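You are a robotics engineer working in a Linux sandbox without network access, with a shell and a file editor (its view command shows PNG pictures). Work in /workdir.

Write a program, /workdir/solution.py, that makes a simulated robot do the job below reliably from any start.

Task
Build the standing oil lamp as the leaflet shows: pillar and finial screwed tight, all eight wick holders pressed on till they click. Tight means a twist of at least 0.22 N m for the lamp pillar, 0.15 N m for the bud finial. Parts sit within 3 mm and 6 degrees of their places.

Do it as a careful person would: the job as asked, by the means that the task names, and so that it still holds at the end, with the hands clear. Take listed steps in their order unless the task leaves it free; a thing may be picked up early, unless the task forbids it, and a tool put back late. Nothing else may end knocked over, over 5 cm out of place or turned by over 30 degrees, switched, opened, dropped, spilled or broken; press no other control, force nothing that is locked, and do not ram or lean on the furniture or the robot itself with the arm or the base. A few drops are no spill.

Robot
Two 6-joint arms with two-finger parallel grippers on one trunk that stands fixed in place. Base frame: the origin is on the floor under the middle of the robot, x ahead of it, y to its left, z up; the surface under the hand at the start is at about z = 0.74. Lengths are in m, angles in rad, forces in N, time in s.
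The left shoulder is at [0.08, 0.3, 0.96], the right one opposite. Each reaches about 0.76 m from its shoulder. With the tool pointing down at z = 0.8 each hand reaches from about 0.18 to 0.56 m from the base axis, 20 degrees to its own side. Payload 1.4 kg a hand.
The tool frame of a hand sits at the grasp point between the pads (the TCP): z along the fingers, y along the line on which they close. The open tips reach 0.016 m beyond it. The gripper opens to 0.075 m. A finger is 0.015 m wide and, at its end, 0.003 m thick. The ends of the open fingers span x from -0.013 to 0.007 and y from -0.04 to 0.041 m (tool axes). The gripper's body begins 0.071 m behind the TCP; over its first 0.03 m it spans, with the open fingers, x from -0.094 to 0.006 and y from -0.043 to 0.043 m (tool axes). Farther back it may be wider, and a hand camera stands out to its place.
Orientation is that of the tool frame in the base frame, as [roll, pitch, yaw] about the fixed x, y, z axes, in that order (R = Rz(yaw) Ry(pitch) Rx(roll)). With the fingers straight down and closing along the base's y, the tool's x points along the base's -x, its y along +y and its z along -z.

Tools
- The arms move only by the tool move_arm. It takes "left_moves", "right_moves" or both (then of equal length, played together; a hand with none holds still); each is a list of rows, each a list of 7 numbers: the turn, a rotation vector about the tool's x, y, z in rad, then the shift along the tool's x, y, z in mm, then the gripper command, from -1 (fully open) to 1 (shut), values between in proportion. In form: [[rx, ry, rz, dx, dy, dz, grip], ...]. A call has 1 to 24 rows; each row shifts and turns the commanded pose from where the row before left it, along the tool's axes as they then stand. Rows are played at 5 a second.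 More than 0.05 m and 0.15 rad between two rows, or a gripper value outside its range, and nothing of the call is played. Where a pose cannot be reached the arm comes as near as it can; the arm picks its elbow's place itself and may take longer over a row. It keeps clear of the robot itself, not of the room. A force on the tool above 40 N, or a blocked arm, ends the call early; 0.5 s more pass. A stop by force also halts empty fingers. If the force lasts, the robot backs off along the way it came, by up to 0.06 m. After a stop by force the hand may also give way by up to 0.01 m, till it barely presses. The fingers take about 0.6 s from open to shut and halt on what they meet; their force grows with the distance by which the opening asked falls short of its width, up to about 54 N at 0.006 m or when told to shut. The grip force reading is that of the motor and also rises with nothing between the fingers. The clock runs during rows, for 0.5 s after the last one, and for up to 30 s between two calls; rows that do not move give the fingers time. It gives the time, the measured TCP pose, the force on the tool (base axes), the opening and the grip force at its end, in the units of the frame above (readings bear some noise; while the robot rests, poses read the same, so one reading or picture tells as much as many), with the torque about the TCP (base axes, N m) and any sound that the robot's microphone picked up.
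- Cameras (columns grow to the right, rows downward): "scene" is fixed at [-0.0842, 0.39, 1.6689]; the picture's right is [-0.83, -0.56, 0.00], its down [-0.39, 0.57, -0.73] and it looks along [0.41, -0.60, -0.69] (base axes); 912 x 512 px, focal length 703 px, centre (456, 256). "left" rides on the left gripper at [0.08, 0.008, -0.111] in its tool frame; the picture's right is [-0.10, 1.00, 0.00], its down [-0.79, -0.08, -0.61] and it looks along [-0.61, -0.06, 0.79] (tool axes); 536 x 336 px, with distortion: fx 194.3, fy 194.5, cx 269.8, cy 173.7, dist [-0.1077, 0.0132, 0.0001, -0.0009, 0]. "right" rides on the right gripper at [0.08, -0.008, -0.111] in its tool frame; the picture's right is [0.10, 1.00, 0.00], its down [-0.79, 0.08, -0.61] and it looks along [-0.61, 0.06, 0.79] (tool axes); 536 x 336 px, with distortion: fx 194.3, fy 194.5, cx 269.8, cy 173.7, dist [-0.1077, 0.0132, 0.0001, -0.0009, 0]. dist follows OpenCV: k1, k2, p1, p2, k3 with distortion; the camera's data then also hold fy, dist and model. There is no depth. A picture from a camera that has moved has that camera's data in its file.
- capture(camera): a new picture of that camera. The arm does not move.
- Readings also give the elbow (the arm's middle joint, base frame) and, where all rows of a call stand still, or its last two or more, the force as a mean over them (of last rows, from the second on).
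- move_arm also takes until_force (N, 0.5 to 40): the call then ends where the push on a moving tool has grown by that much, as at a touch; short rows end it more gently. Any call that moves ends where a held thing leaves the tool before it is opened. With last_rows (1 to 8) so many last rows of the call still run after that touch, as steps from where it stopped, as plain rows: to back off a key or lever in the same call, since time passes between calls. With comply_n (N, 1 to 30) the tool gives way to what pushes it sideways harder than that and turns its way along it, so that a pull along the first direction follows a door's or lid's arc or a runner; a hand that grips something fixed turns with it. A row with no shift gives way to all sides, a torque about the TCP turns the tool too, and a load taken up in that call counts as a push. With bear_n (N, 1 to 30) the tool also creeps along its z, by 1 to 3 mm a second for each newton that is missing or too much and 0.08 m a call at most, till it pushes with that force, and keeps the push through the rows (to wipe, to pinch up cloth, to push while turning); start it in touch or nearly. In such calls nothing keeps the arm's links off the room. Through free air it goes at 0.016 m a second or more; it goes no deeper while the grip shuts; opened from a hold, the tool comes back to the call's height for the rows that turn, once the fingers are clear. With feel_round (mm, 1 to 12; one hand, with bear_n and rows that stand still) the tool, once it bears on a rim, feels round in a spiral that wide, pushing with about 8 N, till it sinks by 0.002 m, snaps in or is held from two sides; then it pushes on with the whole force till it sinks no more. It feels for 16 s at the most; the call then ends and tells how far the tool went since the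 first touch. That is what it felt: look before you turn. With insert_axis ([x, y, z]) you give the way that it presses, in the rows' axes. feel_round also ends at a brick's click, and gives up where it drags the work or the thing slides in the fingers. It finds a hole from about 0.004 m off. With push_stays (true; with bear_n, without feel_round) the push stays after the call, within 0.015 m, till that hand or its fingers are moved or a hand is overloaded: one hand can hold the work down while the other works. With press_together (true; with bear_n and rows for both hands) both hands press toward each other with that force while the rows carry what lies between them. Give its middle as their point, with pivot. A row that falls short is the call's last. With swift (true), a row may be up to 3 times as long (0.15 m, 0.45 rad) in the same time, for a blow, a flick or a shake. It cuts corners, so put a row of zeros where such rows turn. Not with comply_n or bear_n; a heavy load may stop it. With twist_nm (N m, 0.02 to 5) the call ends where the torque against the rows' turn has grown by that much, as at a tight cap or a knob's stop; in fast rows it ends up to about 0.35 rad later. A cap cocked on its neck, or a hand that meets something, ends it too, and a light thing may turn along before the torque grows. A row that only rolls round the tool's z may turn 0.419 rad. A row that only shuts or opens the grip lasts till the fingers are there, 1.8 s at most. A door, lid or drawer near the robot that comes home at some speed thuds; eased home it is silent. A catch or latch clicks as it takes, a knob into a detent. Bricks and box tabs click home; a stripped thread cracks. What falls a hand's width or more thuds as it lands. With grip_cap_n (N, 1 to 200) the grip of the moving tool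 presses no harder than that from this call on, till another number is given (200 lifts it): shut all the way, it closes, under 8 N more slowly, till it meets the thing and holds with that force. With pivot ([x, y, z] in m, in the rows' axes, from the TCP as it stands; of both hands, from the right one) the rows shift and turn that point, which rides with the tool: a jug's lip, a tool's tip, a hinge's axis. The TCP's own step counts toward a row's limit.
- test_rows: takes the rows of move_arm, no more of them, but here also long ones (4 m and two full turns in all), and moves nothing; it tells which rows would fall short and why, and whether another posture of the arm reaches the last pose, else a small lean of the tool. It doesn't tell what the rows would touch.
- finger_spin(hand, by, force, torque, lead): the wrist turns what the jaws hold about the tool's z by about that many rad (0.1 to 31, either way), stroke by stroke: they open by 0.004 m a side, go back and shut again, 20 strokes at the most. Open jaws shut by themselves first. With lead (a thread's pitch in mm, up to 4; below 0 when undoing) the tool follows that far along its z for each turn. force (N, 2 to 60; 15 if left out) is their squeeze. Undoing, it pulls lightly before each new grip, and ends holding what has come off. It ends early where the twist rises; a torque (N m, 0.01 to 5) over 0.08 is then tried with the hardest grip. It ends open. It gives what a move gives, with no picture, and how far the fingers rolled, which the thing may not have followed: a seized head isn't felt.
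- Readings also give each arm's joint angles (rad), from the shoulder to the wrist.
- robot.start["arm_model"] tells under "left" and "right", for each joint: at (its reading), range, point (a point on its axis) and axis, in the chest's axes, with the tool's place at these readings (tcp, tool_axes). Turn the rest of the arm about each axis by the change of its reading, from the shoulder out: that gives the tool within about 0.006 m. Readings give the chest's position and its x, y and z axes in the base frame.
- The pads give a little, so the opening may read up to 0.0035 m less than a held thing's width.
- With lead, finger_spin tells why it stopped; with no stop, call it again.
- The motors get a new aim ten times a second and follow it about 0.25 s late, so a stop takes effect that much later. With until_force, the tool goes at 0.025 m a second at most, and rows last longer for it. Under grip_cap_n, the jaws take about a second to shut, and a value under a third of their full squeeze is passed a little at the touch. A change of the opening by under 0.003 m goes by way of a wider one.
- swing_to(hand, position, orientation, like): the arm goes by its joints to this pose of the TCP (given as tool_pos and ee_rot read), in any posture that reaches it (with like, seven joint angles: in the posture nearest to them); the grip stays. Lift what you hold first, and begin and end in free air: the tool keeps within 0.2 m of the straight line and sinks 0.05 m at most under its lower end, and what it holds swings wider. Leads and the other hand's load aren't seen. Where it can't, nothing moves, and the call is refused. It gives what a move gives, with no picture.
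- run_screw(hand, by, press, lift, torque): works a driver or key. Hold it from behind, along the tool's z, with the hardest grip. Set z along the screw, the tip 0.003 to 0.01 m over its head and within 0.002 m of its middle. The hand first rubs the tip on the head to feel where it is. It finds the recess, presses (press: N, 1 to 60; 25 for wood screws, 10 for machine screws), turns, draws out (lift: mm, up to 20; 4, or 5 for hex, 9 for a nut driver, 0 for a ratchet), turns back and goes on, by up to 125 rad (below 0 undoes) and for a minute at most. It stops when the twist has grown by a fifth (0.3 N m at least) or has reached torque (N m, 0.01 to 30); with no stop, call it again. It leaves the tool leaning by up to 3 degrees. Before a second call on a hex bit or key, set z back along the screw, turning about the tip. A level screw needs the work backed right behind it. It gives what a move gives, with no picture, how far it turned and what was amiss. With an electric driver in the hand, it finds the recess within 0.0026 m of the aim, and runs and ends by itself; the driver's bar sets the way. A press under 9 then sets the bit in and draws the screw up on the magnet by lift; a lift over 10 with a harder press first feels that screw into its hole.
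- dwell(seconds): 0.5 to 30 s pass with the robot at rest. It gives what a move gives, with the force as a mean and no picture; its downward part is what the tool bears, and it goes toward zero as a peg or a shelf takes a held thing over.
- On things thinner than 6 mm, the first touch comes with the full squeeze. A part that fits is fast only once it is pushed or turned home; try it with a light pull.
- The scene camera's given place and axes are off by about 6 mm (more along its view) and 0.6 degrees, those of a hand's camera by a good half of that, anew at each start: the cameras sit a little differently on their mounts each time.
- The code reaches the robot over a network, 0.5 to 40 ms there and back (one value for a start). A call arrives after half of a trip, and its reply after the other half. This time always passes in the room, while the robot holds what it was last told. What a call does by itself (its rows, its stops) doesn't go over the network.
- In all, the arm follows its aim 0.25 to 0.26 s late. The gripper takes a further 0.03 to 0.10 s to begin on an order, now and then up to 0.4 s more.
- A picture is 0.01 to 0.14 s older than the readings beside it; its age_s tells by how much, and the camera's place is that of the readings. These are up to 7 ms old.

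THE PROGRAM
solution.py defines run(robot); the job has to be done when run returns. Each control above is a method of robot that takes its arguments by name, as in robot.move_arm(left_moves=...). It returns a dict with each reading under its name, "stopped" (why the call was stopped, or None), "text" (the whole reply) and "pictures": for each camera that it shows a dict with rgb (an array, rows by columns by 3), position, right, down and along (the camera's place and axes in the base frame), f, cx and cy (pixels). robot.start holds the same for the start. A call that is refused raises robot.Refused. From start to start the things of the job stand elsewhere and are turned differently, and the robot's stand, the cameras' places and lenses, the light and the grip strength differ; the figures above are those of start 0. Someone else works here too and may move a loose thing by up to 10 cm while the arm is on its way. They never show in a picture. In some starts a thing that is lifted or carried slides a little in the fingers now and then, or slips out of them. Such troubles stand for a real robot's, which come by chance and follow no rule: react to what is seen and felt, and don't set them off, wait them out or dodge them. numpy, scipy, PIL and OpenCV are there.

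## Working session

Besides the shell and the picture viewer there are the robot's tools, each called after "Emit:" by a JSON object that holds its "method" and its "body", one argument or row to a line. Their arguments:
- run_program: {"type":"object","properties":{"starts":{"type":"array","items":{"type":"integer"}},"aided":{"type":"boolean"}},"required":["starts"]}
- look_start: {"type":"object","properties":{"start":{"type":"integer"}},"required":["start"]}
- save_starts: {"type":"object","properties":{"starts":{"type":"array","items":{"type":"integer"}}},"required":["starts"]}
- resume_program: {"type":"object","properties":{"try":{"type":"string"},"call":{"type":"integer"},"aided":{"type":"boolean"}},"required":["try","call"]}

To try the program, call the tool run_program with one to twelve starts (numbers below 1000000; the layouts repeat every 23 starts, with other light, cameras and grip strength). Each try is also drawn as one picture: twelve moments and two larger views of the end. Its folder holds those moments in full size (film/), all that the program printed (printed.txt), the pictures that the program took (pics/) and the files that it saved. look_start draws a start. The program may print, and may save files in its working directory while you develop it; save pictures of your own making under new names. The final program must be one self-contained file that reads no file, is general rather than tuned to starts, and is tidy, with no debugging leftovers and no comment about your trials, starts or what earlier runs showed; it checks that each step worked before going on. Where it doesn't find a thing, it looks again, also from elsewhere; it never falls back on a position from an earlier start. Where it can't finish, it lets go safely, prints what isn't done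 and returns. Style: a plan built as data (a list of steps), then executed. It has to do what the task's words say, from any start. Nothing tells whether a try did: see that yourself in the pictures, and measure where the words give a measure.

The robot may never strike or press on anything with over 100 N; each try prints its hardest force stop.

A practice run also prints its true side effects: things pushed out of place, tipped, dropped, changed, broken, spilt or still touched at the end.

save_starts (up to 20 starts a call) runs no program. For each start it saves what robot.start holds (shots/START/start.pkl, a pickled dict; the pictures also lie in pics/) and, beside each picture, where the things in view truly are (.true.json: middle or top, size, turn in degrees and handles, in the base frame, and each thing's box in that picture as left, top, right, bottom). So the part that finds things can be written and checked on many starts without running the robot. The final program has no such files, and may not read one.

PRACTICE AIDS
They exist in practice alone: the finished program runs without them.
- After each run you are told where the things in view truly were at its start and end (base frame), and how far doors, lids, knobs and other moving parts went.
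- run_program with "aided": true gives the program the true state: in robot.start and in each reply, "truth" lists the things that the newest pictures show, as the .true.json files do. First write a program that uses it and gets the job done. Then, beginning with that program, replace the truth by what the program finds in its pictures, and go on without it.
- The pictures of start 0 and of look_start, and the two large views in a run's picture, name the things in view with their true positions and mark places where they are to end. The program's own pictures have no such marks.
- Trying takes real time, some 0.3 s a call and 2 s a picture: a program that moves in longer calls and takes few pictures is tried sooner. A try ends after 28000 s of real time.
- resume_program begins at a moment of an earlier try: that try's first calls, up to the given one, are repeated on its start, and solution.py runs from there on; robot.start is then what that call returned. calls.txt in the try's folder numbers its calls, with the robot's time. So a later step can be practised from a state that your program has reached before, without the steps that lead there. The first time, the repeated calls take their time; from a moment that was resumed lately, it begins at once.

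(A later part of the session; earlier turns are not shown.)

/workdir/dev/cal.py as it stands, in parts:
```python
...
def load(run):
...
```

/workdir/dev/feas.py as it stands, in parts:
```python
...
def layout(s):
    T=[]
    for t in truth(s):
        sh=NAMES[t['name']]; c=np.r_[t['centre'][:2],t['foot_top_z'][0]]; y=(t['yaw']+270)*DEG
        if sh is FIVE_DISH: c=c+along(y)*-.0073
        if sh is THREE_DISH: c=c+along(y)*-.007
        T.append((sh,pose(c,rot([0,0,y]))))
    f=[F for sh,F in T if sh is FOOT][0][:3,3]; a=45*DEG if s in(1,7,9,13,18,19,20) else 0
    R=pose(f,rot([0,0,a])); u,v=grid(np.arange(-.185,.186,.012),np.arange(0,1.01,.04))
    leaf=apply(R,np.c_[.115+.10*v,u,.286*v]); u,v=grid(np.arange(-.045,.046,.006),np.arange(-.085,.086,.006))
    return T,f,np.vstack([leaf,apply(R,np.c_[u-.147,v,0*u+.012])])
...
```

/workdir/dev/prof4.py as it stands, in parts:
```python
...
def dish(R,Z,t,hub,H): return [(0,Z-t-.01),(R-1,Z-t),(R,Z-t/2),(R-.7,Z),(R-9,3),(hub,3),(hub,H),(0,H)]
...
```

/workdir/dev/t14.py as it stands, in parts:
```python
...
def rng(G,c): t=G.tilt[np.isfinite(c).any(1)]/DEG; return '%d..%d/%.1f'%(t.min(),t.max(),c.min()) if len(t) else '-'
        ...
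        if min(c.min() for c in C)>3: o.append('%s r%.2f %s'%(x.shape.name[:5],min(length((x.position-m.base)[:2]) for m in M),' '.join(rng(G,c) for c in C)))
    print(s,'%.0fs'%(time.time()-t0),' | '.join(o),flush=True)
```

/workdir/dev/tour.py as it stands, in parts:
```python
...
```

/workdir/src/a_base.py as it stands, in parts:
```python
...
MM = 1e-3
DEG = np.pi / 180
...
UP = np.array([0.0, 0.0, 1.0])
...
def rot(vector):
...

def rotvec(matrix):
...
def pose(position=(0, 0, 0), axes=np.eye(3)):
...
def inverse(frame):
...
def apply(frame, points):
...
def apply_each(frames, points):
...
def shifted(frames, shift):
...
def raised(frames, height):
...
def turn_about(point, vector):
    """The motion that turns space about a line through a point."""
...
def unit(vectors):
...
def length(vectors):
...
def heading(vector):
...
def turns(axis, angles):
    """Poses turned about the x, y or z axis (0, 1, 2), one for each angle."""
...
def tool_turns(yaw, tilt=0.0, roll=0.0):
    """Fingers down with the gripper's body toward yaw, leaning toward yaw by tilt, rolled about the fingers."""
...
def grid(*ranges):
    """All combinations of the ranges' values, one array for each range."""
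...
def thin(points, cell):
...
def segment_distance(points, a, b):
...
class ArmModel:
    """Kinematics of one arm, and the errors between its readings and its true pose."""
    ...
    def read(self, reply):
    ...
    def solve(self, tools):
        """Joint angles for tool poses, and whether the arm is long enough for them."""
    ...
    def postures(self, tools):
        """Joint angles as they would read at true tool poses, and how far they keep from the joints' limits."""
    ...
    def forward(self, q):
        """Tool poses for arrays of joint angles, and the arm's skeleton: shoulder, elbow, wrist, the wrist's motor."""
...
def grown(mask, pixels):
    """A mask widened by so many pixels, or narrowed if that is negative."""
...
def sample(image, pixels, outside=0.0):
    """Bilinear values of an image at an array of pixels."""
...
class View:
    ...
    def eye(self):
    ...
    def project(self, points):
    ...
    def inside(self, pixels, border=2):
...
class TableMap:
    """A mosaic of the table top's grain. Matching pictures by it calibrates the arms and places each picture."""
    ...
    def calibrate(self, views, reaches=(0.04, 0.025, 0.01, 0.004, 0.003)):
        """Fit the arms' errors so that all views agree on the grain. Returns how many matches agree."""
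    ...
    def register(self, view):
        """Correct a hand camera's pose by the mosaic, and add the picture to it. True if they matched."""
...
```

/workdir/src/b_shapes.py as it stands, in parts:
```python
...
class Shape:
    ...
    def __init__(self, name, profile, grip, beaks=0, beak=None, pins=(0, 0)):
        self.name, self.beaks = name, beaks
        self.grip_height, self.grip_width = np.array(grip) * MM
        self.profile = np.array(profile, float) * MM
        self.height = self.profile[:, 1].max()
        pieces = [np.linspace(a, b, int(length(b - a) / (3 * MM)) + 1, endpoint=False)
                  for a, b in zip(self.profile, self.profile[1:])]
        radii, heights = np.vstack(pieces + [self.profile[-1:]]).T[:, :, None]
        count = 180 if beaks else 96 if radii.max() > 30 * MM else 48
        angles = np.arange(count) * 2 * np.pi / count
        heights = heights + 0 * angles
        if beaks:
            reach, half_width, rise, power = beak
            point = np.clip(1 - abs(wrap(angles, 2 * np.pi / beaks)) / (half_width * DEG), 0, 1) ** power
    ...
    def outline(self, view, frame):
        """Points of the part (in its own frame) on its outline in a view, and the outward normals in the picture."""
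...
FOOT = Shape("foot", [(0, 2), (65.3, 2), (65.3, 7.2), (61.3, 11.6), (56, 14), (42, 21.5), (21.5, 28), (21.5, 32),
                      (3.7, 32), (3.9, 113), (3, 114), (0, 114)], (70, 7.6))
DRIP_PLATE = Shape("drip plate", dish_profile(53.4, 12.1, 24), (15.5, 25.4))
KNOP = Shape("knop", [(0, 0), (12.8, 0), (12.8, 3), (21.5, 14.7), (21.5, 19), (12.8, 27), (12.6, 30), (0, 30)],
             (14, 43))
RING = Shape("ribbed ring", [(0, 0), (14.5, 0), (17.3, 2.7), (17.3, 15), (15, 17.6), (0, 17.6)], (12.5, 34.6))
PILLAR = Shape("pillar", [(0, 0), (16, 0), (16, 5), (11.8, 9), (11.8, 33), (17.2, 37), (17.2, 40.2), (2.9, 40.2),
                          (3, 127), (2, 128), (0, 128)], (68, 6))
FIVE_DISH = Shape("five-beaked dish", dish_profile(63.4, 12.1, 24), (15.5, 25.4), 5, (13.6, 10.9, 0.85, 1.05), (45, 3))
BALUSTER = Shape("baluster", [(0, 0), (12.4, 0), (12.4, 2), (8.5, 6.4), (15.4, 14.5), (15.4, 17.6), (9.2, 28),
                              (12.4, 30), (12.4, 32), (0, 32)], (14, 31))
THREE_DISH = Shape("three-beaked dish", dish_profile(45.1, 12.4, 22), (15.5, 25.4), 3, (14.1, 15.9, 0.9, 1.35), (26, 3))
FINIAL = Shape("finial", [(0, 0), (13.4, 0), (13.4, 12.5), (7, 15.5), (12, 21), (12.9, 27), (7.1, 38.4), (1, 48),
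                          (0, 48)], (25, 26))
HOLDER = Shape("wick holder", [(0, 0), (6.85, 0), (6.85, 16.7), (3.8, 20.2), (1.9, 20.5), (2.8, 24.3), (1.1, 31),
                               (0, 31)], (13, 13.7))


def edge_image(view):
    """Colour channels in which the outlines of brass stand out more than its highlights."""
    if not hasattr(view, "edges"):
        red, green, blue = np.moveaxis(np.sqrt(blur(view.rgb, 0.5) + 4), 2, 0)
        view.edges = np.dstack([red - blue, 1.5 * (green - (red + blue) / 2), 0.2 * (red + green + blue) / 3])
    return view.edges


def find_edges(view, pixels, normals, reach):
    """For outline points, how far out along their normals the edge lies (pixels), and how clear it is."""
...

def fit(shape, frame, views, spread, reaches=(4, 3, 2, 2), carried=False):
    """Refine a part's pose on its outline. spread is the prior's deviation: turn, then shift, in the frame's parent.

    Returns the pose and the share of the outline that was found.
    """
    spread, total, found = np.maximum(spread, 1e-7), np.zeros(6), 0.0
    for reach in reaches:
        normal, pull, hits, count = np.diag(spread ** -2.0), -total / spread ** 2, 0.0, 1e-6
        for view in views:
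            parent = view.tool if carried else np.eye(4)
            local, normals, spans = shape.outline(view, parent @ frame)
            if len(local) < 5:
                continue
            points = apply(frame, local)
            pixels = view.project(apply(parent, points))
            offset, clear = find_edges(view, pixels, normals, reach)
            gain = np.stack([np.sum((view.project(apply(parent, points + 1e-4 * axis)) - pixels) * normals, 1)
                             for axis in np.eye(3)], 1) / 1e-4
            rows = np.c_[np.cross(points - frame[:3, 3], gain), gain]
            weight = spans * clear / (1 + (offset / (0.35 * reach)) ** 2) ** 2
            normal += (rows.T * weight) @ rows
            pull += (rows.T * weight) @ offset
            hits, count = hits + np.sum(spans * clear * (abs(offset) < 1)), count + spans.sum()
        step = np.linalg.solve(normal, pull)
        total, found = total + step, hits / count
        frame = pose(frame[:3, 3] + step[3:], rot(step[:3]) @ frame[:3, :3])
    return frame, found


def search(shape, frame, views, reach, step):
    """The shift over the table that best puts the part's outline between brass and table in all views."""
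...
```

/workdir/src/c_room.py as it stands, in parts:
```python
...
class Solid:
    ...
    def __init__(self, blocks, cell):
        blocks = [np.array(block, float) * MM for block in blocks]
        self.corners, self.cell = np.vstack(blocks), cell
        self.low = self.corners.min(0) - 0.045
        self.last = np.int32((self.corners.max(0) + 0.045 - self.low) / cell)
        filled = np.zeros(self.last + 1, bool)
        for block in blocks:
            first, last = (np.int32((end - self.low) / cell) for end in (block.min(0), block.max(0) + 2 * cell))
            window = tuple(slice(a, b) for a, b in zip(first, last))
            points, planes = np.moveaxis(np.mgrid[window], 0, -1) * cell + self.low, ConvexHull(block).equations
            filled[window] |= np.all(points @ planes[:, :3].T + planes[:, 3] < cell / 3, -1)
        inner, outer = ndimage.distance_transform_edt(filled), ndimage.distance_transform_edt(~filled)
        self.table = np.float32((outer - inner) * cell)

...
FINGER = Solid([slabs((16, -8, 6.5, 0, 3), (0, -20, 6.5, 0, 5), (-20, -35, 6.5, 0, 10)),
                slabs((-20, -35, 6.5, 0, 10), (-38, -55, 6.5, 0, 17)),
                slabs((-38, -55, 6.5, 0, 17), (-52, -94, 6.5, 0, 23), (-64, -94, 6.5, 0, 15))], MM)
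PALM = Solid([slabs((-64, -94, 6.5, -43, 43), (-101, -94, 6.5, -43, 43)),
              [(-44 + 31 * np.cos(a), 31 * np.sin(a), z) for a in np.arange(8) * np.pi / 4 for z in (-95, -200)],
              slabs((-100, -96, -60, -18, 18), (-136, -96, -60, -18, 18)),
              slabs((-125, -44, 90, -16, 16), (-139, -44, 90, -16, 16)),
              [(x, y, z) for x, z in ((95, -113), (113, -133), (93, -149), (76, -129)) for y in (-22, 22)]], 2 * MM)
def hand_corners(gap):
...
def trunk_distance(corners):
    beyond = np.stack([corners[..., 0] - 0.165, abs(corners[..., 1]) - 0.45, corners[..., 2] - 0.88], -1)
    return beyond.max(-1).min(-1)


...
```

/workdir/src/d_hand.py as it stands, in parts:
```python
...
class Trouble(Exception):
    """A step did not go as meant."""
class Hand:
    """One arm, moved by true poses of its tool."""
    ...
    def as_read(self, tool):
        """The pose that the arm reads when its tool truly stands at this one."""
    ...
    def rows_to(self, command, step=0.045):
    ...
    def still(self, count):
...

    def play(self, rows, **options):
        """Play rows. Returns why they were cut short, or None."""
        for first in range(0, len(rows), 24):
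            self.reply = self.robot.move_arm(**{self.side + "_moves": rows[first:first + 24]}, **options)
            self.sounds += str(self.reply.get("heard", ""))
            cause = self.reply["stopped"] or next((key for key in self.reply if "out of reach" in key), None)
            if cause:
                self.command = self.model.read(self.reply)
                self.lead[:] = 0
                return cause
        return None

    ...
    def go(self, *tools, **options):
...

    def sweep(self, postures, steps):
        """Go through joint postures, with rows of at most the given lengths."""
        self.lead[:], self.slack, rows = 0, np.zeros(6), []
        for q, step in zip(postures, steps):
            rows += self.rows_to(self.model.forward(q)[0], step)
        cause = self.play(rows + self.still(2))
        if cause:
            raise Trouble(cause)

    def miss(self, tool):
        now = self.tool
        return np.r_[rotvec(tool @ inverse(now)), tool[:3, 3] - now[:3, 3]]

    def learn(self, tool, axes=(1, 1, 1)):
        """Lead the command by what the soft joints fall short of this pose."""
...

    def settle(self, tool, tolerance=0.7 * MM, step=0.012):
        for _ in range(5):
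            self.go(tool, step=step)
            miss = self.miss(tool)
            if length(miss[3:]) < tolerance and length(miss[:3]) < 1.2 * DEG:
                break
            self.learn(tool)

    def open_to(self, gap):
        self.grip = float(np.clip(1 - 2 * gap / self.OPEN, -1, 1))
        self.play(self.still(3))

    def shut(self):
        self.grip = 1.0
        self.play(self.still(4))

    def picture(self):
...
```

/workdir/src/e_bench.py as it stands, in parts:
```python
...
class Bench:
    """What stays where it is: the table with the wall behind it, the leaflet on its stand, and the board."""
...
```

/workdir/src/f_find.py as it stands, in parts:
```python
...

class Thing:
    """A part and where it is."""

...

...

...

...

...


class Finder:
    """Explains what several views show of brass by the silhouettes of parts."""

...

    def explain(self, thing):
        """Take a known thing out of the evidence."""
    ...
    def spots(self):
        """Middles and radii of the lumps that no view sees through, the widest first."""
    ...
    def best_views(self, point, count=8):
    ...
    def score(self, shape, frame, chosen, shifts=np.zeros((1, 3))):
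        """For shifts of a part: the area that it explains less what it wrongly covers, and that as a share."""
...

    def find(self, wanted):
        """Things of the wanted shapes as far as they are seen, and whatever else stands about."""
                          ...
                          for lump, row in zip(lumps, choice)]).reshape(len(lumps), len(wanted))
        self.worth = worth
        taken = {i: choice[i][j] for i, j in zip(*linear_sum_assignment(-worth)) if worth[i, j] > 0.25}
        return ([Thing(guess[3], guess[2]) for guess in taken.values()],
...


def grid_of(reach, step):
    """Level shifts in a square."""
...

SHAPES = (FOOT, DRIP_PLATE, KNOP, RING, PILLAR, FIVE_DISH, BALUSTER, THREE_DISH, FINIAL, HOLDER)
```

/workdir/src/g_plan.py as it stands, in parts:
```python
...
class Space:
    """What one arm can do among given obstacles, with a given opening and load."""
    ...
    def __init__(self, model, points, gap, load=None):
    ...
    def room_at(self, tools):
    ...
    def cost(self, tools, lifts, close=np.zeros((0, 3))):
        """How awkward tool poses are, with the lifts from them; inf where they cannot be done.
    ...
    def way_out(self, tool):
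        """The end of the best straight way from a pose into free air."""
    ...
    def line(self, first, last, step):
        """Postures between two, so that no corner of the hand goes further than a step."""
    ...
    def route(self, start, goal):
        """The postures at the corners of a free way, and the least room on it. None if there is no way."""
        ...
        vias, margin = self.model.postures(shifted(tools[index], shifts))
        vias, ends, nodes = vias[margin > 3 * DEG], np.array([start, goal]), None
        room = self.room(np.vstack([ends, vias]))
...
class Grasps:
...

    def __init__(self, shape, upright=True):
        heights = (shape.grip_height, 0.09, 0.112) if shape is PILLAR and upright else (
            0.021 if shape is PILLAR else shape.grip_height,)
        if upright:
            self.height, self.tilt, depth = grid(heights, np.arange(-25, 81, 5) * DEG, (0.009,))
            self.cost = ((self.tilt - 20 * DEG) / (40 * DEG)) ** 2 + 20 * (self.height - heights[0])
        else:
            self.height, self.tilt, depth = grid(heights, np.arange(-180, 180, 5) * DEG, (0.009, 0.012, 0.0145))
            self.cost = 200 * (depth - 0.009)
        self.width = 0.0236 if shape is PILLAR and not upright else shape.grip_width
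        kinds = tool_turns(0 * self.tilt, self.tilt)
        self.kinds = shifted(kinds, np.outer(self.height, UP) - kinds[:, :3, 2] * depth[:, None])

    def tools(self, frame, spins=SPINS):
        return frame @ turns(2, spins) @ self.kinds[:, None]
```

```bash
cd /workdir; python - <<'E'
s=open('src/g_plan.py').read()
old=s[s.index("    def __init__(self, shape, upright=True):"):s.index("    def tools(self, frame")]
new='''    def __init__(self, shape, upright=True):
        height, self.width = shape.grip_height, shape.grip_width
        if upright:
            heights = (height, 0.09, 0.112) if shape is PILLAR else (height,)
            firm = grid(heights, np.arange(-25, 81, 5), [0.009])
            stretched = grid(heights[-1] + np.array([0.004, 0.008]), np.arange(48, 63, 2), (0.009, 0.012))
            self.height, tilt, depth = np.hstack([firm, stretched])
            self.firm = np.arange(len(tilt)) < len(firm[0])
            self.cost = ((tilt - 20) / 40) ** 2 + 20 * (self.height - height) + 3 * ~self.firm + 200 * (depth - 0.009)
        else:
            height, self.width = (0.021, 0.0236) if shape is PILLAR else (min(height, shape.height / 2), self.width)
            self.height, tilt, depth = grid([height], np.arange(-180, 180, 5), (0.009, 0.012, 0.0145))
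            self.firm, self.cost = np.zeros(len(tilt), bool), 200 * (depth - 0.009)
        self.tilt = tilt * DEG
        kinds = tool_turns(0 * tilt, self.tilt)
        self.kinds = shifted(kinds, np.outer(self.height, UP) - kinds[:, :3, 2] * depth[:, None])

'''
s=s.replace(old,new)
open('src/g_plan.py','w').write(s)
s=open('dev/feas.py').read()
s=s.replace("np.arange(-.045,.046,.006),np.arange(-.085,.086,.006)","np.arange(-.042,.043,.006),np.arange(-.09,.091,.006)")
open('dev/feas.py','w').write(s)
s=open('dev/t14.py').read()
s=s.replace("    print(s,'%.0fs'","""        if not np.isfinite(min(c.min() for c in C)):
            m=min(M,key=lambda m:length((x.position-m.base)[:2])); sp=lambda p,own=x.points:rng(G,Space(m,p,G.width+.01).cost(G.tools(x.frame),(0,.03),own))
            o.append('@%s none %s fix %s lamp %s others %s'%(np.round(x.position,3),sp(pts[:1]),sp(fix),sp(np.vstack(lamp(k))),sp(np.vstack(others))))
    print(s,'%.0fs'""")
open('dev/t14.py','w').write(s)
E
export OMP_NUM_THREADS=1; python dev/t14.py 1 2 7 8 9 11 13 15 17 19 20; python - <<'E'
import sys,pickle; sys.path.insert(0,'/workdir/src')
from a_base import *
st=pickle.load(open('shots/0/start.pkl','rb')); m=ArmModel(st,'right'); print(m.limits/DEG,m.base)
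E
```

```text
1 7s 
2 6s 
7 6s 
8 6s 
9 7s wick  r0.72 - - | @[ 0.747 -0.08   0.74 ] none - fix - lamp - others -
11 8s 
13 6s 
15 7s 
17 6s 
19 8s balus r0.22 - - | @[0.175 0.113 0.74 ] none - fix - lamp - others - | wick  r0.46 - 48..56/3.7
20 7s 
[[-148.0001551   173.00002258]
 [ -88.0000148   118.00008495]
 [   2.00019566  175.00021824]
 [ -88.0000148    88.0000148 ]
 [   2.00019566  178.00022526]
 [-118.00008495  118.00008495]] [ 0.0598 -0.2999  0.9601]
```

```bash
cd /workdir; cat > solution.py <<'E'
import sys,pickle; sys.path.insert(0,'/workdir/dev')
from tour import *
def run(robot):
    h=Hand(robot,'left'); R=[]
    h.go(shifted(tool_turns(-.5),(.27,.13,.88))); c0=h.command.copy()
    for gap in (.075,.04):
      h.open_to(gap)
      for yaw in (-100,-60,-30,0,30):
        for tilt in (-35,-25,-10,10,30):
            P=[c0]+[shifted(tool_turns(yaw*DEG,tilt*DEG),(.25-.005*k,.113,.758)) for k in range(23)]
            if h.model.postures(P[1])[1]<0: continue
            rows=[np.r_[rotvec(D),D[:3,3]/MM,h.grip].tolist() for D in [inverse(a)@b for a,b in zip(P,P[1:])]]
            try: r=robot.test_rows(left_moves=rows)['text']
            except robot.Refused as e: r='REF '+str(e)
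            R.append((gap,yaw,tilt,r))
    pickle.dump(R,open('R.pkl','wb'))
E
```

```text
(no output)
```

Emit:
{"method": "run_program", "body": {
  "starts": [19],
  "aided": true
}}

```text
start 19: the program ran to its end; ended at 5 s after 53 calls; force stops 0; side effects: none; picture: runs/015_start19/film.png
truly, at the start (base frame, m): oil lamp foot middle [0.46, 0.057, 0.797], turned -45.0 degrees; drip plate middle [0.566, -0.053, 0.752], turned -41.0 degrees; pot-shaped knop middle [0.28, 0.08, 0.755], turned -45.0 degrees; ribbed ring middle [0.205, 0.194, 0.749], turned 37.0 degrees; five-beaked oil dish middle [0.335, 0.228, 0.752], turned -40.0 degrees; lamp baluster middle [0.175, 0.113, 0.756], turned -141.0 degrees; three-beaked oil dish middle [0.722, -0.125, 0.751], turned 35.0 degrees; lamp pillar middle [0.495, -0.131, 0.804], turned -152.0 degrees; bud finial middle [0.65, -0.256, 0.764], turned -78.0 degrees; wick holder middle [0.458, -0.242, 0.755], turned -77.0 degrees; wick holder middle [0.247, 0.112, 0.755], turned -37.0 degrees; wick holder middle [0.323, -0.003, 0.767], turned -83.0 degrees; wick holder middle [0.367, -0.076, 0.767], turned -16.0 degrees; wick holder middle [0.284, -0.042, 0.755], turned 101.0 degrees; wick holder middle [0.503, 0.163, 0.755], turned 36.0 degrees; wick holder middle [0.555, -0.194, 0.755], turned 81.0 degrees
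truly, at the end (base frame, m): oil lamp foot middle [0.46, 0.057, 0.797], turned -45.0 degrees; drip plate middle [0.566, -0.053, 0.752], turned -41.0 degrees; pot-shaped knop middle [0.28, 0.08, 0.755], turned -45.0 degrees; ribbed ring middle [0.205, 0.194, 0.749], turned 37.0 degrees; five-beaked oil dish middle [0.335, 0.228, 0.752], turned -40.0 degrees; lamp baluster middle [0.175, 0.113, 0.756], turned -141.0 degrees; three-beaked oil dish middle [0.722, -0.125, 0.751], turned 35.0 degrees; lamp pillar middle [0.495, -0.131, 0.804], turned -152.0 degrees; bud finial middle [0.65, -0.256, 0.764], turned -78.0 degrees; wick holder middle [0.458, -0.242, 0.755], turned -77.0 degrees; wick holder middle [0.247, 0.112, 0.755], turned -37.0 degrees; wick holder middle [0.323, -0.003, 0.767], turned -83.0 degrees; wick holder middle [0.367, -0.076, 0.767], turned -16.0 degrees; wick holder middle [0.284, -0.042, 0.755], turned 101.0 degrees; wick holder middle [0.503, 0.163, 0.755], turned 36.0 degrees; wick holder middle [0.555, -0.194, 0.755], turned 81.0 degrees
```

```bash
cd /workdir; python - <<'E'
import pickle
R=pickle.load(open('runs/015_start19/R.pkl','rb'))
for r in R[:3]+R[11:12]: print(r[:3],r[3][:420])
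print(len(R))
E
```

```text
(0.075, -100, -35) left hand would fall short: row 5, 6, 7, 8, 9, 10, 11, 12, 13, 14, 15, 16, 17, 18, 19, 20, 21, 22, 23 (row 5: the arm would meet the robot's body; short by 0.007 m and 0.0 rad; no clear posture reaches the last pose from here)
(0.075, -100, -25) left hand would fall short: row 4, 5, 6, 7, 8, 9, 10, 11, 12, 13, 14, 15, 16, 17, 18, 19, 20, 21, 22, 23 (row 4: the arm would meet the robot's body; short by 0.006 m and 0.0 rad; no clear posture reaches the last pose from here)
(0.075, -100, -10) left hand would fall short: row 3, 4, 5, 6, 7, 8, 9, 10, 11, 12, 13, 14, 15, 16, 17, 18, 19, 20, 21, 22, 23 (row 3: the arm would meet the robot's body; short by 0.004 m and 0.0 rad; no clear posture reaches the last pose from here)
(0.075, -30, -25) left hand would fall short: row 15, 16, 17, 18, 19, 20, 21, 22, 23 (row 15: the arm would meet the robot's body; short by 0.003 m and 0.0 rad; no clear posture reaches the last pose from here)
50
```

```bash
cd /workdir; cat > dev/t15.py <<'E'
import sys,pickle,re; sys.path.insert(0,'/workdir/src')
from c_room import *
R=pickle.load(open('runs/015_start19/R.pkl','rb')); st=pickle.load(open('shots/19/start.pkl','rb')); m=ArmModel(st,'left')
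for gap,yaw,tilt,r in R:
    g=re.search(r'\(row (\d+): (.*?); short by ([\d.]+)',r)
    if not g: print(gap,yaw,tilt,r[:60]); continue
    x=.25-.005*(int(g[1])-1)+float(g[3]); T=shifted(tool_turns(yaw*DEG,tilt*DEG),(x,.113,.758)); C=apply(T,hand_corners(gap)); d=np.maximum(C[:,0]-.165,C[:,2]-.88); k=d.argmin()
    if gap<.05 or yaw in(-100,0): print(gap,yaw,tilt,'x %.3f'%x,g[2][-12:],'d %.0f'%(d[k]/MM),np.round(hand_corners(gap)[k]/MM),np.round(C[k],3)[::2])
E
python dev/t15.py; python - <<'E'
import cv2
im=cv2.imread('/workdir/shots/19/pics/000_scene.png'); a=cv2.imread('/workdir/shots/19/pics/000_left.png'); b=cv2.imread('/workdir/shots/19/pics/000_right.png')
import numpy as np
cv2.imwrite('/workdir/view/a.png',np.hstack([cv2.resize(im,(1197,672)),np.vstack([a,b])]))
E
```

```text
0.075 -100 -35 x 0.237 robot's body d -6 [-94. -60. -52.] [0.159 0.747]
0.075 -100 -25 x 0.241 robot's body d -2 [-94. -60. -52.] [0.163 0.765]
0.075 -100 -10 x 0.244 robot's body d 2 [-94. -60. -52.] [0.167 0.793]
0.075 -100 10 x 0.240 robot's body d 1 [-94. -60. -52.] [0.166 0.826]
0.075 -100 30 x 0.235 robot's body d 1 [-94. -60. -52.] [0.166 0.85 ]
0.075 0 -35 x 0.147 robot's body d -33 [ 6. 38. 16.] [0.132 0.749]
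0.075 0 -25 x 0.154 robot's body d -24 [ 6. 38. 16.] [0.141 0.746]
0.075 0 -10 x 0.164 robot's body d -10 [ 6. 38. 16.] [0.155 0.743]
0.075 0 10 x 0.262 robot's body d -16 [  95.  -22. -113.] [0.149 0.853]
0.075 0 30 x 0.287 robot's body d -42 [ 113.  -22. -133.] [0.123 0.817]
0.04 -100 -35 x 0.222 robot's body d -9 [ -94.  -43. -101.] [0.156 0.787]
0.04 -100 -25 x 0.226 robot's body d -4 [ -94.  -43. -101.] [0.161 0.81 ]
0.04 -100 -10 x 0.227 robot's body d 1 [ -94.  -43. -101.] [0.166 0.841]
0.04 -100 10 x 0.223 robot's body d 1 [-94. -43. -52.] [0.166 0.826]
0.04 -100 30 x 0.217 robot's body d 0 [-94. -43. -52.] [0.165 0.85 ]
0.04 -60 -35 x 0.189 robot's body d -3 [  6. -23.  16.] [0.162 0.749]
0.04 -60 -25 x 0.194 robot's body d -0 [  6. -43. -52.] [0.165 0.808]
0.04 -60 -10 x 0.202 robot's body d 1 [  6. -43. -52.] [0.166 0.81 ]
0.04 -60 10 x 0.223 robot's body d -18 [  95.  -22. -113.] [0.147 0.853]
0.04 -60 30 x 0.238 robot's body d -28 [ 113.  -22. -133.] [0.137 0.817]
0.04 -30 -35 x 0.167 robot's body d -22 [  6. -23.  16.] [0.143 0.749]
0.04 -30 -25 x 0.174 robot's body d -13 [  6. -23.  16.] [0.152 0.746]
0.04 -30 -10 x 0.185 robot's body d 1 [  6. -23.  16.] [0.166 0.743]
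0.04 -30 10 x 0.262 robot's body d -12 [  95.  -22. -113.] [0.153 0.853]
0.04 -30 30 x 0.287 robot's body d -31 [ 113.  -22. -133.] [0.134 0.817]
0.04 0 -35 x 0.147 robot's body d -33 [ 6. 20. 16.] [0.132 0.749]
0.04 0 -25 x 0.154 robot's body d -24 [ 6. 20. 16.] [0.141 0.746]
0.04 0 -10 x 0.164 robot's body d -10 [ 6. 20. 16.] [0.155 0.743]
0.04 0 10 x 0.262 robot's body d -16 [  95.  -22. -113.] [0.149 0.853]
0.04 0 30 x 0.287 robot's body d -42 [ 113.  -22. -133.] [0.123 0.817]
0.04 30 -35 x 0.168 robot's body d -21 [ 6. 23. 16.] [0.144 0.749]
0.04 30 -25 x 0.173 robot's body d -14 [ 6. 23. 16.] [0.151 0.746]
0.04 30 -10 x 0.184 robot's body d -0 [ 6. 23. 16.] [0.165 0.743]
0.04 30 10 x 0.262 robot's body d -12 [  95.   22. -113.] [0.153 0.853]
0.04 30 30 x 0.288 robot's body d -30 [ 113.   22. -133.] [0.135 0.817]
```

View /workdir/view/a.png

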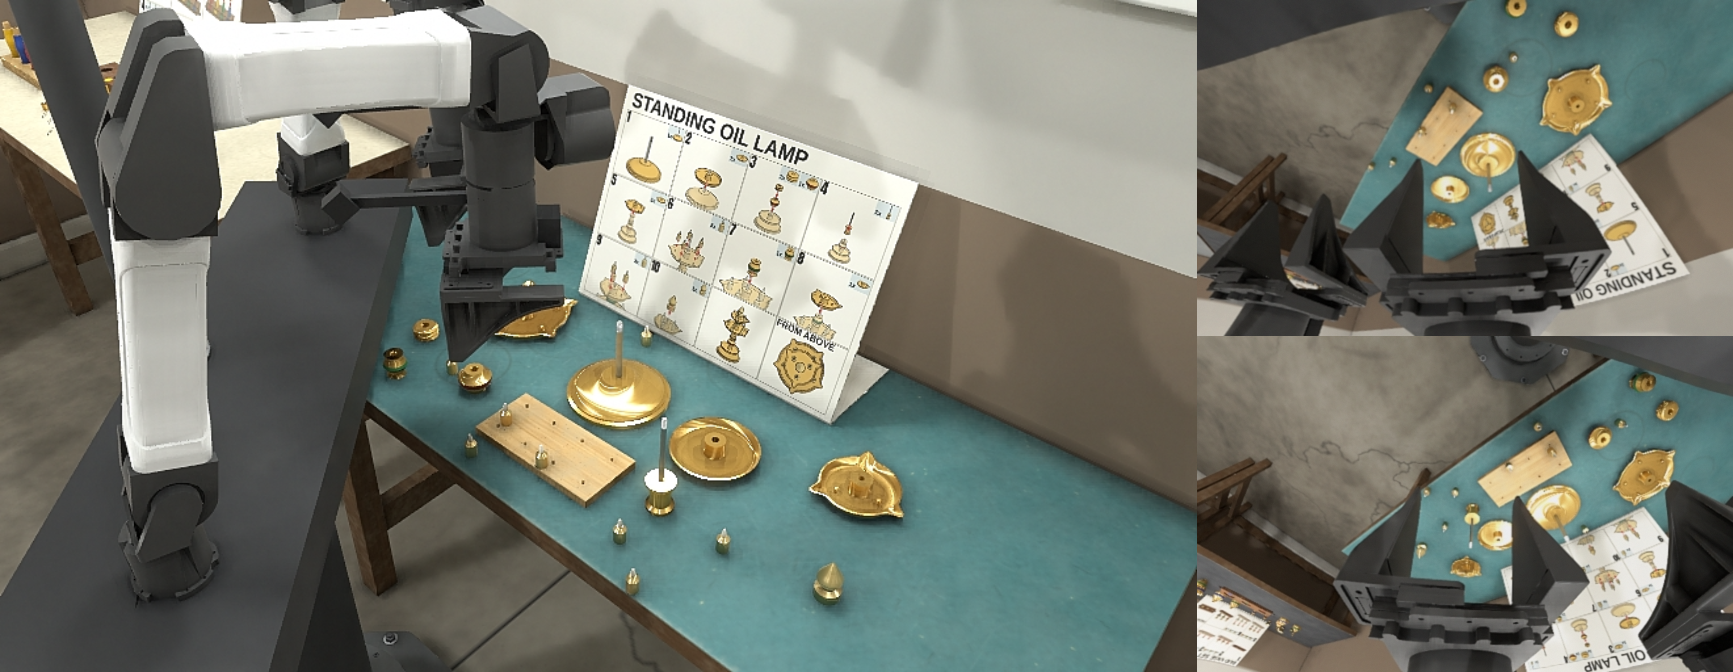

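```bash
cd /workdir; python - <<'E'
s=open('src/b_shapes.py').read()
s=s[:s.index("def fit(")].rstrip()+"\n"
s=s.replace("        self.height = self.profile[:, 1].max()\n","        self.height, self.base_radius = self.profile[:, 1].max(), self.profile[1, 0]\n")
s=s.replace("def edge_image(view):",'''SHAPES = (FOOT, DRIP_PLATE, KNOP, RING, PILLAR, FIVE_DISH, BALUSTER, THREE_DISH, FINIAL, HOLDER)


class Thing:
    """A part and where it is. While it is held, in_hand is its pose in the tool's frame."""

    def __init__(self, shape, frame):
        self.shape, self.frame, self.in_hand = shape, frame, None

    @property
    def position(self):
        return self.frame[:3, 3]

    @property
    def middle(self):
        return apply(self.frame, UP * min(self.shape.grip_height, self.shape.height / 2))

    @property
    def points(self):
        return apply(self.frame, self.shape.cloud)

    @property
    def upright(self):
        return self.frame[2, 2] > 0.9

    @property
    def yaw(self):
        return heading(self.frame[:, 0])


def edge_image(view):''').replace("31)], (13, 13.7))\n\n\nSHAPES","31)], (13, 13.7))\nSHAPES")
open('src/b_shapes.py','w').write(s)

s=open('src/c_room.py').read()
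s=s.replace("        self.corners, self.cell = np.vstack(blocks), cell","        self.blocks, self.corners, self.cell = blocks, np.vstack(blocks), cell")
s=s.replace("corners[..., 2] - 0.88], -1)","abs(corners[..., 2] - 0.83) - 0.05], -1)")
open('src/c_room.py','w').write(s)

s=open('src/f_find.py').read()
s=s[:s.index("class Thing:")]+s[s.index("class Finder:"):]
s=s[:s.index("SHAPES = (FOOT")].rstrip()+'''


def hand_pixels(view):
    """Where the hand shows in its own camera's picture."""
    if not hasattr(view, "hand"):
        fingers = [(block + (0, view.gap / 2, 0)) * (1, side, 1) for block in FINGER.blocks for side in (1, -1)]
        region = np.zeros(view.table.shape, np.uint8)
        for block in fingers + PALM.blocks[:1]:
            cv2.fillConvexPoly(region, cv2.convexHull(np.int32(view.project(apply(view.tool, block)))), 1)
        view.hand = np.float32(grown(region, 4) & ~view.table & ~view.warm & ~view.pale)
    return view.hand


def depth_image(view, things):
    """How far off the nearest of some things is at each pixel."""
    points = np.vstack([thing.points for thing in things] + [np.zeros((0, 3))])
    pixels, depth = view.project(points), np.full(view.table.shape, 9, np.float32)
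    seen = view.inside(pixels, 0)
    np.minimum.at(depth, tuple(np.int32(pixels[seen] + 0.5).T[::-1]), length(points[seen] - view.eye))
    return cv2.erode(depth, np.ones((7, 7)))


def fit(things, views, spread, others=(), turns_to_try=(0.0,), reaches=(4, 3, 2, 2)):
    """Move things as one till their outlines lie on the edges in the views. Returns the share of outline found.

    spread is how far off they may be: in lean, yaw, level position and height. Other things may hide them.
    """
    lean, yaw, level, height = np.maximum(spread, 1e-7)
    spread, pivot = np.array([lean, lean, yaw, level, level, height]), things[0].middle
    sights = [(view, thing, depth_image(view, [other for other in (*things, *others) if other is not thing]))
              for view in views for thing in things]

    def step(motion, total, reach):
        normal, pull, hits, count = np.diag(spread ** -2.0), -total / spread ** 2, 0.0, 20.0
        for view, thing, depth in sights:
            local, normals, spans = thing.shape.outline(view, motion @ thing.frame)
            if len(local) < 5:
                continue
            points = apply(motion @ thing.frame, local)
            pixels = view.project(points)
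            spans = spans * (sample(hand_pixels(view), pixels - 2 * normals) < 0.5) * (
                sample(depth, pixels) > length(points - view.eye) - 0.007)
            offset, clear = find_edges(view, pixels, normals, reach)
            gain = np.stack([np.sum((view.project(points + 1e-4 * axis) - pixels) * normals, 1)
                             for axis in np.eye(3)], 1) / 1e-4
            rows = np.c_[np.cross(points - apply(motion, pivot), gain), gain]
            weight = spans * clear / (1 + (offset / (0.35 * reach)) ** 2) ** 2
            normal += (rows.T * weight) @ rows
            pull += (rows.T * weight) @ offset
            hits, count = hits + np.sum(spans * clear * (abs(offset) < 1)), count + spans.sum()
        change = np.linalg.solve(normal, pull)
        return shifted(turn_about(apply(motion, pivot), change[:3]) @ motion, change[3:]), total + change, hits / count

    def settle(state, reaches):
        for reach in reaches:
            state = step(*state[:2], reach)
        return state

    tries = [settle((turn_about(pivot, UP * turn), np.zeros(6)), reaches[:-2]) for turn in turns_to_try]
    motion, _, share = settle(max(tries, key=lambda state: state[2]), reaches[-2:])
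    for thing in things:
        thing.frame = motion @ thing.frame
    return share
'''
s=s.replace("        self.worth = worth\n","")
s=s.replace('''    def find(self, wanted):''','''    def shows(self, thing):
        """From 1, where the views show the thing in its place, to -1, where they show that place empty."""
        return self.score(thing.shape, thing.frame, self.best_views(thing.middle))[1][0]

    def find(self, wanted):''')
open('src/f_find.py','w').write(s)

s=open('src/d_hand.py').read()
old=s[s.index("    def play(self"):s.index("    def sweep(self")]
new='''    def play(self, rows):
        """Play rows. It is trouble if they are cut short, or if the load has left the fingers."""
        for first in range(0, len(rows), 24):
            self.reply = self.robot.move_arm(**{self.side + "_moves": rows[first:first + 24]})
            self.sounds += str(self.reply.get("heard", ""))
            cause = self.reply["stopped"] or next((key for key in self.reply if "out of reach" in key), None)
            if cause:
                self.command = self.model.read(self.reply)
                self.lead[:] = 0
            if self.load and self.gap < 0.5 * self.load.shape.grip_width:
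                name, self.load = self.load.shape.name, None
                raise Trouble(f"the {name} slipped out of the fingers")
            if cause:
                raise Trouble(cause)

    def go(self, *tools, step=0.012, rest=1):
        """Go through true poses, in straight lines."""
        rows = []
        for tool in tools:
            read = self.as_read(tool)
            rows += self.rows_to(pose(read[:3, 3] + self.lead[3:], rot(self.lead[:3]) @ read[:3, :3]), step)
        self.play(rows + self.still(rest))

'''
s=s.replace(old,new)
old=s[s.index("    def sweep(self"):s.index("    def miss(self")]
new='''    def travel(self, space, tool):
        """Go to a true pose: straight out into free air, round what is in the way, and straight in."""
        start = self.tool
        leaving, entering = space.way_out(start), space.way_out(tool)
        way = space.route(*self.model.postures(np.array([leaving, entering]))[0])
        if way is None:
            raise Trouble("no free way")
        if leaving is not start:
            self.go(leaving)
        self.lead[:], self.slack, rows = 0, np.zeros(6), []
        for first, last, room in zip(way[0], way[0][1:], way[1]):
            for q in space.line(first, last, float(np.clip(2 * room, 0.015, 0.06)))[1:]:
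                rows += self.rows_to(self.model.forward(q)[0])
            rows += self.still(1)
        self.play(rows)
        if entering is not tool:
            self.settle(entering, 2 * MM)
            self.go(tool)

'''
s=s.replace(old,new)
old=s[s.index("    def settle(self"):s.index("    def open_to(self")]
new='''    def settle(self, tool, tolerance=0.7 * MM):
        for _ in range(5):
            self.go(tool)
            miss = self.miss(tool)
            if length(miss[3:]) < tolerance and length(miss[:3]) < 1.2 * DEG:
                break
            self.learn(tool)

    def lower(self, tool, free, beyond=0.0, give=3 * MM, step=3 * MM, guided=False):
        """Go straight down to a pose, or a little beyond it. Returns how far above the pose the hand ends.

        Down to the height free above the pose nothing can be in the way. Further down, the hand stops once it is
        held up by more than give, or at a click. A guided hand leaves it to a rod to keep it in line.
        """
        height, self.sounds = self.tool[2, 3] - tool[2, 3], ""
        while height > -beyond + 1e-6 and "snap" not in self.sounds:
            height = max(height - max(step, min(0.4 * (height - free), 0.01)), -beyond)
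            aim = raised(tool, height)
            self.go(aim)
            held = -self.miss(aim)[5]
            if height < free and held > give:
                break
            if not guided:
                self.learn(aim, (1, 1, height >= free) if height >= free or held < MM else (0, 0, 0))
        return self.tool[2, 3] - tool[2, 3]

    def relax(self):
        """Stop pushing on what the hand touches."""
        self.go(self.tool)

'''
s=s.replace(old,new)
s=s.replace('''        self.grip = float(np.clip(1 - 2 * gap / self.OPEN, -1, 1))
        self.play(self.still(3))''','''        grip, self.load = float(np.clip(1 - 2 * gap / self.OPEN, -1, 1)), None
        if grip != self.grip:
            self.grip = grip
            self.play(self.still(2))''').replace("self.play(self.still(4))","self.play(self.still(3))")
open('src/d_hand.py','w').write(s)

s=open('src/g_plan.py').read()
old=s[s.index("        kinds = tool_turns(0 * tilt"):]
new='''        kinds = tool_turns(0 * tilt, self.tilt)
        self.kinds = shifted(kinds, np.outer(self.height, UP) - kinds[:, :3, 2] * depth[:, None])
        lean = (tilt - np.clip(tilt, -25, 45)) * DEG * (not upright)
        self.leans = shifted(turns(1, lean), np.outer(abs(np.sin(lean)) * shape.base_radius, UP))
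        tips_at = np.arctan2(shape.base_radius, 0.4 * min(shape.height, 0.07))
        self.lean_cost = np.where(abs(lean) < 0.8 * tips_at, 5 * (lean / tips_at) ** 2, np.inf)

    def tools(self, frame, leaning=False):
        """Tool poses on a part at a pose. Leaning, a part that lay is set down on its rim as nearly upright as may be."""
        return frame @ turns(2, self.SPINS) @ (self.leans @ self.kinds if leaning else self.kinds)[:, None]
'''
s=s.replace(old,new).replace("        vias, ends, nodes = vias[margin > 3 * DEG], np.array([start, goal]), None","        vias, ends = vias[margin > 3 * DEG], np.array([start, goal])")
open('src/g_plan.py','w').write(s)
E
cat > src/h_scene.py <<'E'
from g_plan import *


# ---------------------------------------------------------------- keeping track of the work

class Scene:
    """The hands, the bench and the parts, as last seen."""

    PARKED = np.array([-50, -25, 115, 70, 90, 0]) * DEG
    # bearing toward the other arm, reach, height, yaw and tilt of the tool
    TOUR = np.array([(-10, 0.22, 0.98, 50, 5), (-45, 0.24, 0.99, 20, 22), (-35, 0.26, 0.93, -35, 8),
                     (-15, 0.29, 1.02, 0, 30), (0, 0.29, 0.93, -55, 12), (15, 0.22, 0.99, -20, 18),
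                     (25, 0.32, 0.95, 40, 25), (50, 0.33, 0.98, 0, 32), (42, 0.30, 1.0, -45, 20),
                     (30, 0.30, 0.93, 0, -8)])

    def __init__(self, robot):
        self.hands = [Hand(robot, side) for side in ("right", "left")]
        self.map, self.bench, self.tours = TableMap(), None, 0
        self.lamp, self.loose, self.strays = [], [], []
        self.unused = [*SHAPES, *[HOLDER] * 7]

    def others(self, *without):
        return [thing for thing in self.lamp + self.loose + self.strays if thing not in without]

    def space(self, hand, gap=None, without=()):
        """The room that a hand has while the other one is parked."""
        other = self.hands[self.hands[0] is hand].model
        tool, skeleton = other.tools(self.PARKED)
        limbs = np.linspace(np.vstack([other.base - 0.08 * UP, skeleton[:-1]]), skeleton, 8).reshape(-1, 1, 3)
        clouds = [apply(tool, hand_corners(Hand.OPEN)), (limbs + grid_of(0.04, 0.04)).reshape(-1, 3)]
        clouds += [thing.points for thing in self.others(*without)] + ([self.bench.points] if self.bench else [])
        return Space(hand.model, np.vstack(clouds), gap or hand.gap, hand.load)

    def travel(self, hand, tool):
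        self.park(self.hands[self.hands[0] is hand])
        hand.travel(self.space(hand), tool)

    def park(self, hand):
        if abs(hand.q - self.PARKED).max() > 8 * DEG:
            hand.travel(self.space(hand), hand.model.tools(self.PARKED)[0])

    def look(self, hand):
        view = hand.picture()
        if self.bench:
            self.map.register(view)
            hand.slack = view.slack
        if hand.load:
            hand.load.frame = view.tool @ hand.load.in_hand
        return view

    def tour(self):
        """Views of the whole table, each time from somewhat different places."""
        views, change = [], (0, 1, -1)[self.tours % 3] * np.array([8, 0.03, -0.02, 10, 4])
        bearing, reach, height, yaw, tilt = (self.TOUR + change).T
        self.tours += 1
        for hand in self.hands:
            model = hand.model
            places = model.base * (1, 1, 0) + apply_each(turns(2, model.mirror * bearing * DEG),
                                                         np.c_[reach, 0 * reach, height][:, None])[:, 0]
            tools = shifted(tool_turns(model.mirror * (bearing + yaw) * DEG, tilt * DEG), places)
            for tool in tools[self.space(hand, Hand.OPEN).room_at(tools) > Space.FREE]:
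                self.travel(hand, tool)
                hand.open_to(Hand.OPEN)
                views.append(self.look(hand))
            self.park(hand)
            views.append(self.look(hand))
        return views

    def survey(self):
        """Find the lamp and all parts that are not yet on it."""
        for hand in self.hands:
            self.park(hand)
        for _ in range(3):
            views = self.tour()
            if not self.bench:
                if self.map.calibrate(views) < 300:
                    continue
                self.bench = Bench(views)
            finder = Finder(self.bench, views)
            if self.lamp:
                self.follow_lamp(finder)
            self.loose, self.strays = finder.find(self.unused)
            if len(self.loose) == len(self.unused):
                break
        if not self.bench:
            raise Trouble("the table cannot be made out")

    def follow_lamp(self, finder):
        chosen = finder.best_views(self.lamp[0].middle)
        for reach in (0.1, 0.03, 0.008):
            shifts = grid_of(reach, reach / 5)
            gain = sum(finder.score(part.shape, part.frame, chosen, shifts)[0] for part in self.lamp)
            for part in self.lamp:
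                part.frame = shifted(part.frame, shifts[gain.argmax()])
        self.fit_lamp([finder.views[k] for k in chosen[:4]], 5 * MM)
        for part in self.lamp:
            finder.explain(part)

    def viewpoints(self, hand, point, radius):
        """Two poses from which a place is seen well, from directions far apart."""
        spin, tilt, distance = grid(np.arange(-90, 91, 15), np.arange(-15, 56, 10), (0.06, 0.1, 0.15, 0.21))
        tools = tool_turns(heading(point - hand.model.base) + spin * DEG, tilt * DEG)
        ahead = np.c_[np.full(len(spin), 0.012 + 0.55 * radius), 0 * spin, distance + 0.3 * radius]
        tools = shifted(tools, point - apply_each(tools, ahead[:, None])[:, 0])
        space = self.space(hand)
        free = hand.model.postures(tools)[1] > 6 * DEG
        free[free] = space.room_at(tools[free]) > Space.FREE + 0.002
        tools = tools[free]
        if not len(tools):
            raise Trouble("no place to look from")
        eyes = (tools @ hand.model.mount)[:, :3, 3]
        blockers = thin(space.points[length(space.points - point) > radius + 0.012], 0.01)
        cost = length(eyes - point) + 0.2 * (segment_distance(blockers, point, eyes[:, None]).min(1) < 0.012)
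        ways = unit(eyes - point)
        apart = np.minimum(np.arccos(np.clip(ways @ ways.T, -1, 1)), 45 * DEG)
        pair = np.unravel_index(np.argmin(cost + cost[:, None] - 0.25 * apart), apart.shape)
        return sorted(tools[list(pair)], key=lambda tool: length(hand.miss(tool) * (0.1, 0.1, 0.1, 1, 1, 1)))

    def examine(self, hand, point, radius):
        views = []
        for tool in self.viewpoints(hand, point, radius):
            self.travel(hand, tool)
            views.append(self.look(hand))
        return views

    def inspect(self, hand, thing):
        """Look closely at a loose thing and at what stands round it. Returns the views."""
        views = self.examine(hand, thing.middle, thing.shape.radius)
        self.fit_loose(thing, views, 5 * MM)
        finder = Finder(self.bench, views)
        near = [other for other in self.others() if length(other.position - thing.position) < 0.15]
        if finder.shows(thing) < 0.4 or min(map(finder.shows, near)) < -0.5:
            raise Trouble("things are not where they were")
        for other in self.others():
            finder.explain(other)
        if any(radius > 5 * MM and length(point - thing.position) < 0.15 for radius, point in finder.spots()):
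            raise Trouble("something stands where nothing stood")
        return views

    def fit_loose(self, thing, views, doubt):
        beaks = thing.shape.beaks
        wide = beaks and doubt > 3 * MM
        spread = (0, 0.1 if beaks or not thing.upright else 0, doubt, 0.5 * MM)
        return fit([thing], views, spread, self.others(thing), np.arange(0, 360 / beaks, 8) * DEG if wide else (0,),
                   (6, 4, 3, 2) if doubt > 3 * MM else (3, 2, 2))

    def fit_held(self, hand, view):
        thing = hand.load
        share = fit([thing], [view], (2 * DEG, 5 * DEG * bool(thing.shape.beaks), MM, MM), reaches=(5, 4, 3, 2, 2))
        thing.in_hand = inverse(view.tool) @ thing.frame
        return share

    def on_dish(self, dish):
        """A dish on the lamp with the holders on it."""
        return [dish] + [part for part in self.lamp if part.shape is HOLDER
                         and abs(part.position[2] - dish.position[2]) < 0.01]

    def fit_lamp(self, views, doubt=2 * MM, held=()):
        """Refit the lamp's place, and the turn of its top dish."""
        dishes = [part for part in self.lamp if part.shape.beaks]
        others = [*self.loose, *held]
        share = fit(self.lamp, views, (0, 0, doubt, 0), others, reaches=(5, 3, 2, 2))
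        if dishes:
            self.fit_dish(dishes[-1], views, others)
        return share

    def fit_dish(self, dish, views, others=()):
        group = self.on_dish(dish)
        others = [*others, *(part for part in self.lamp if part not in group)]
        return fit(group, views, (0, 0.1, 0, 0), others, np.array([0, -5, 5, -10, 10, -16, 16]) * DEG)
E
```

```text
(no output)
```

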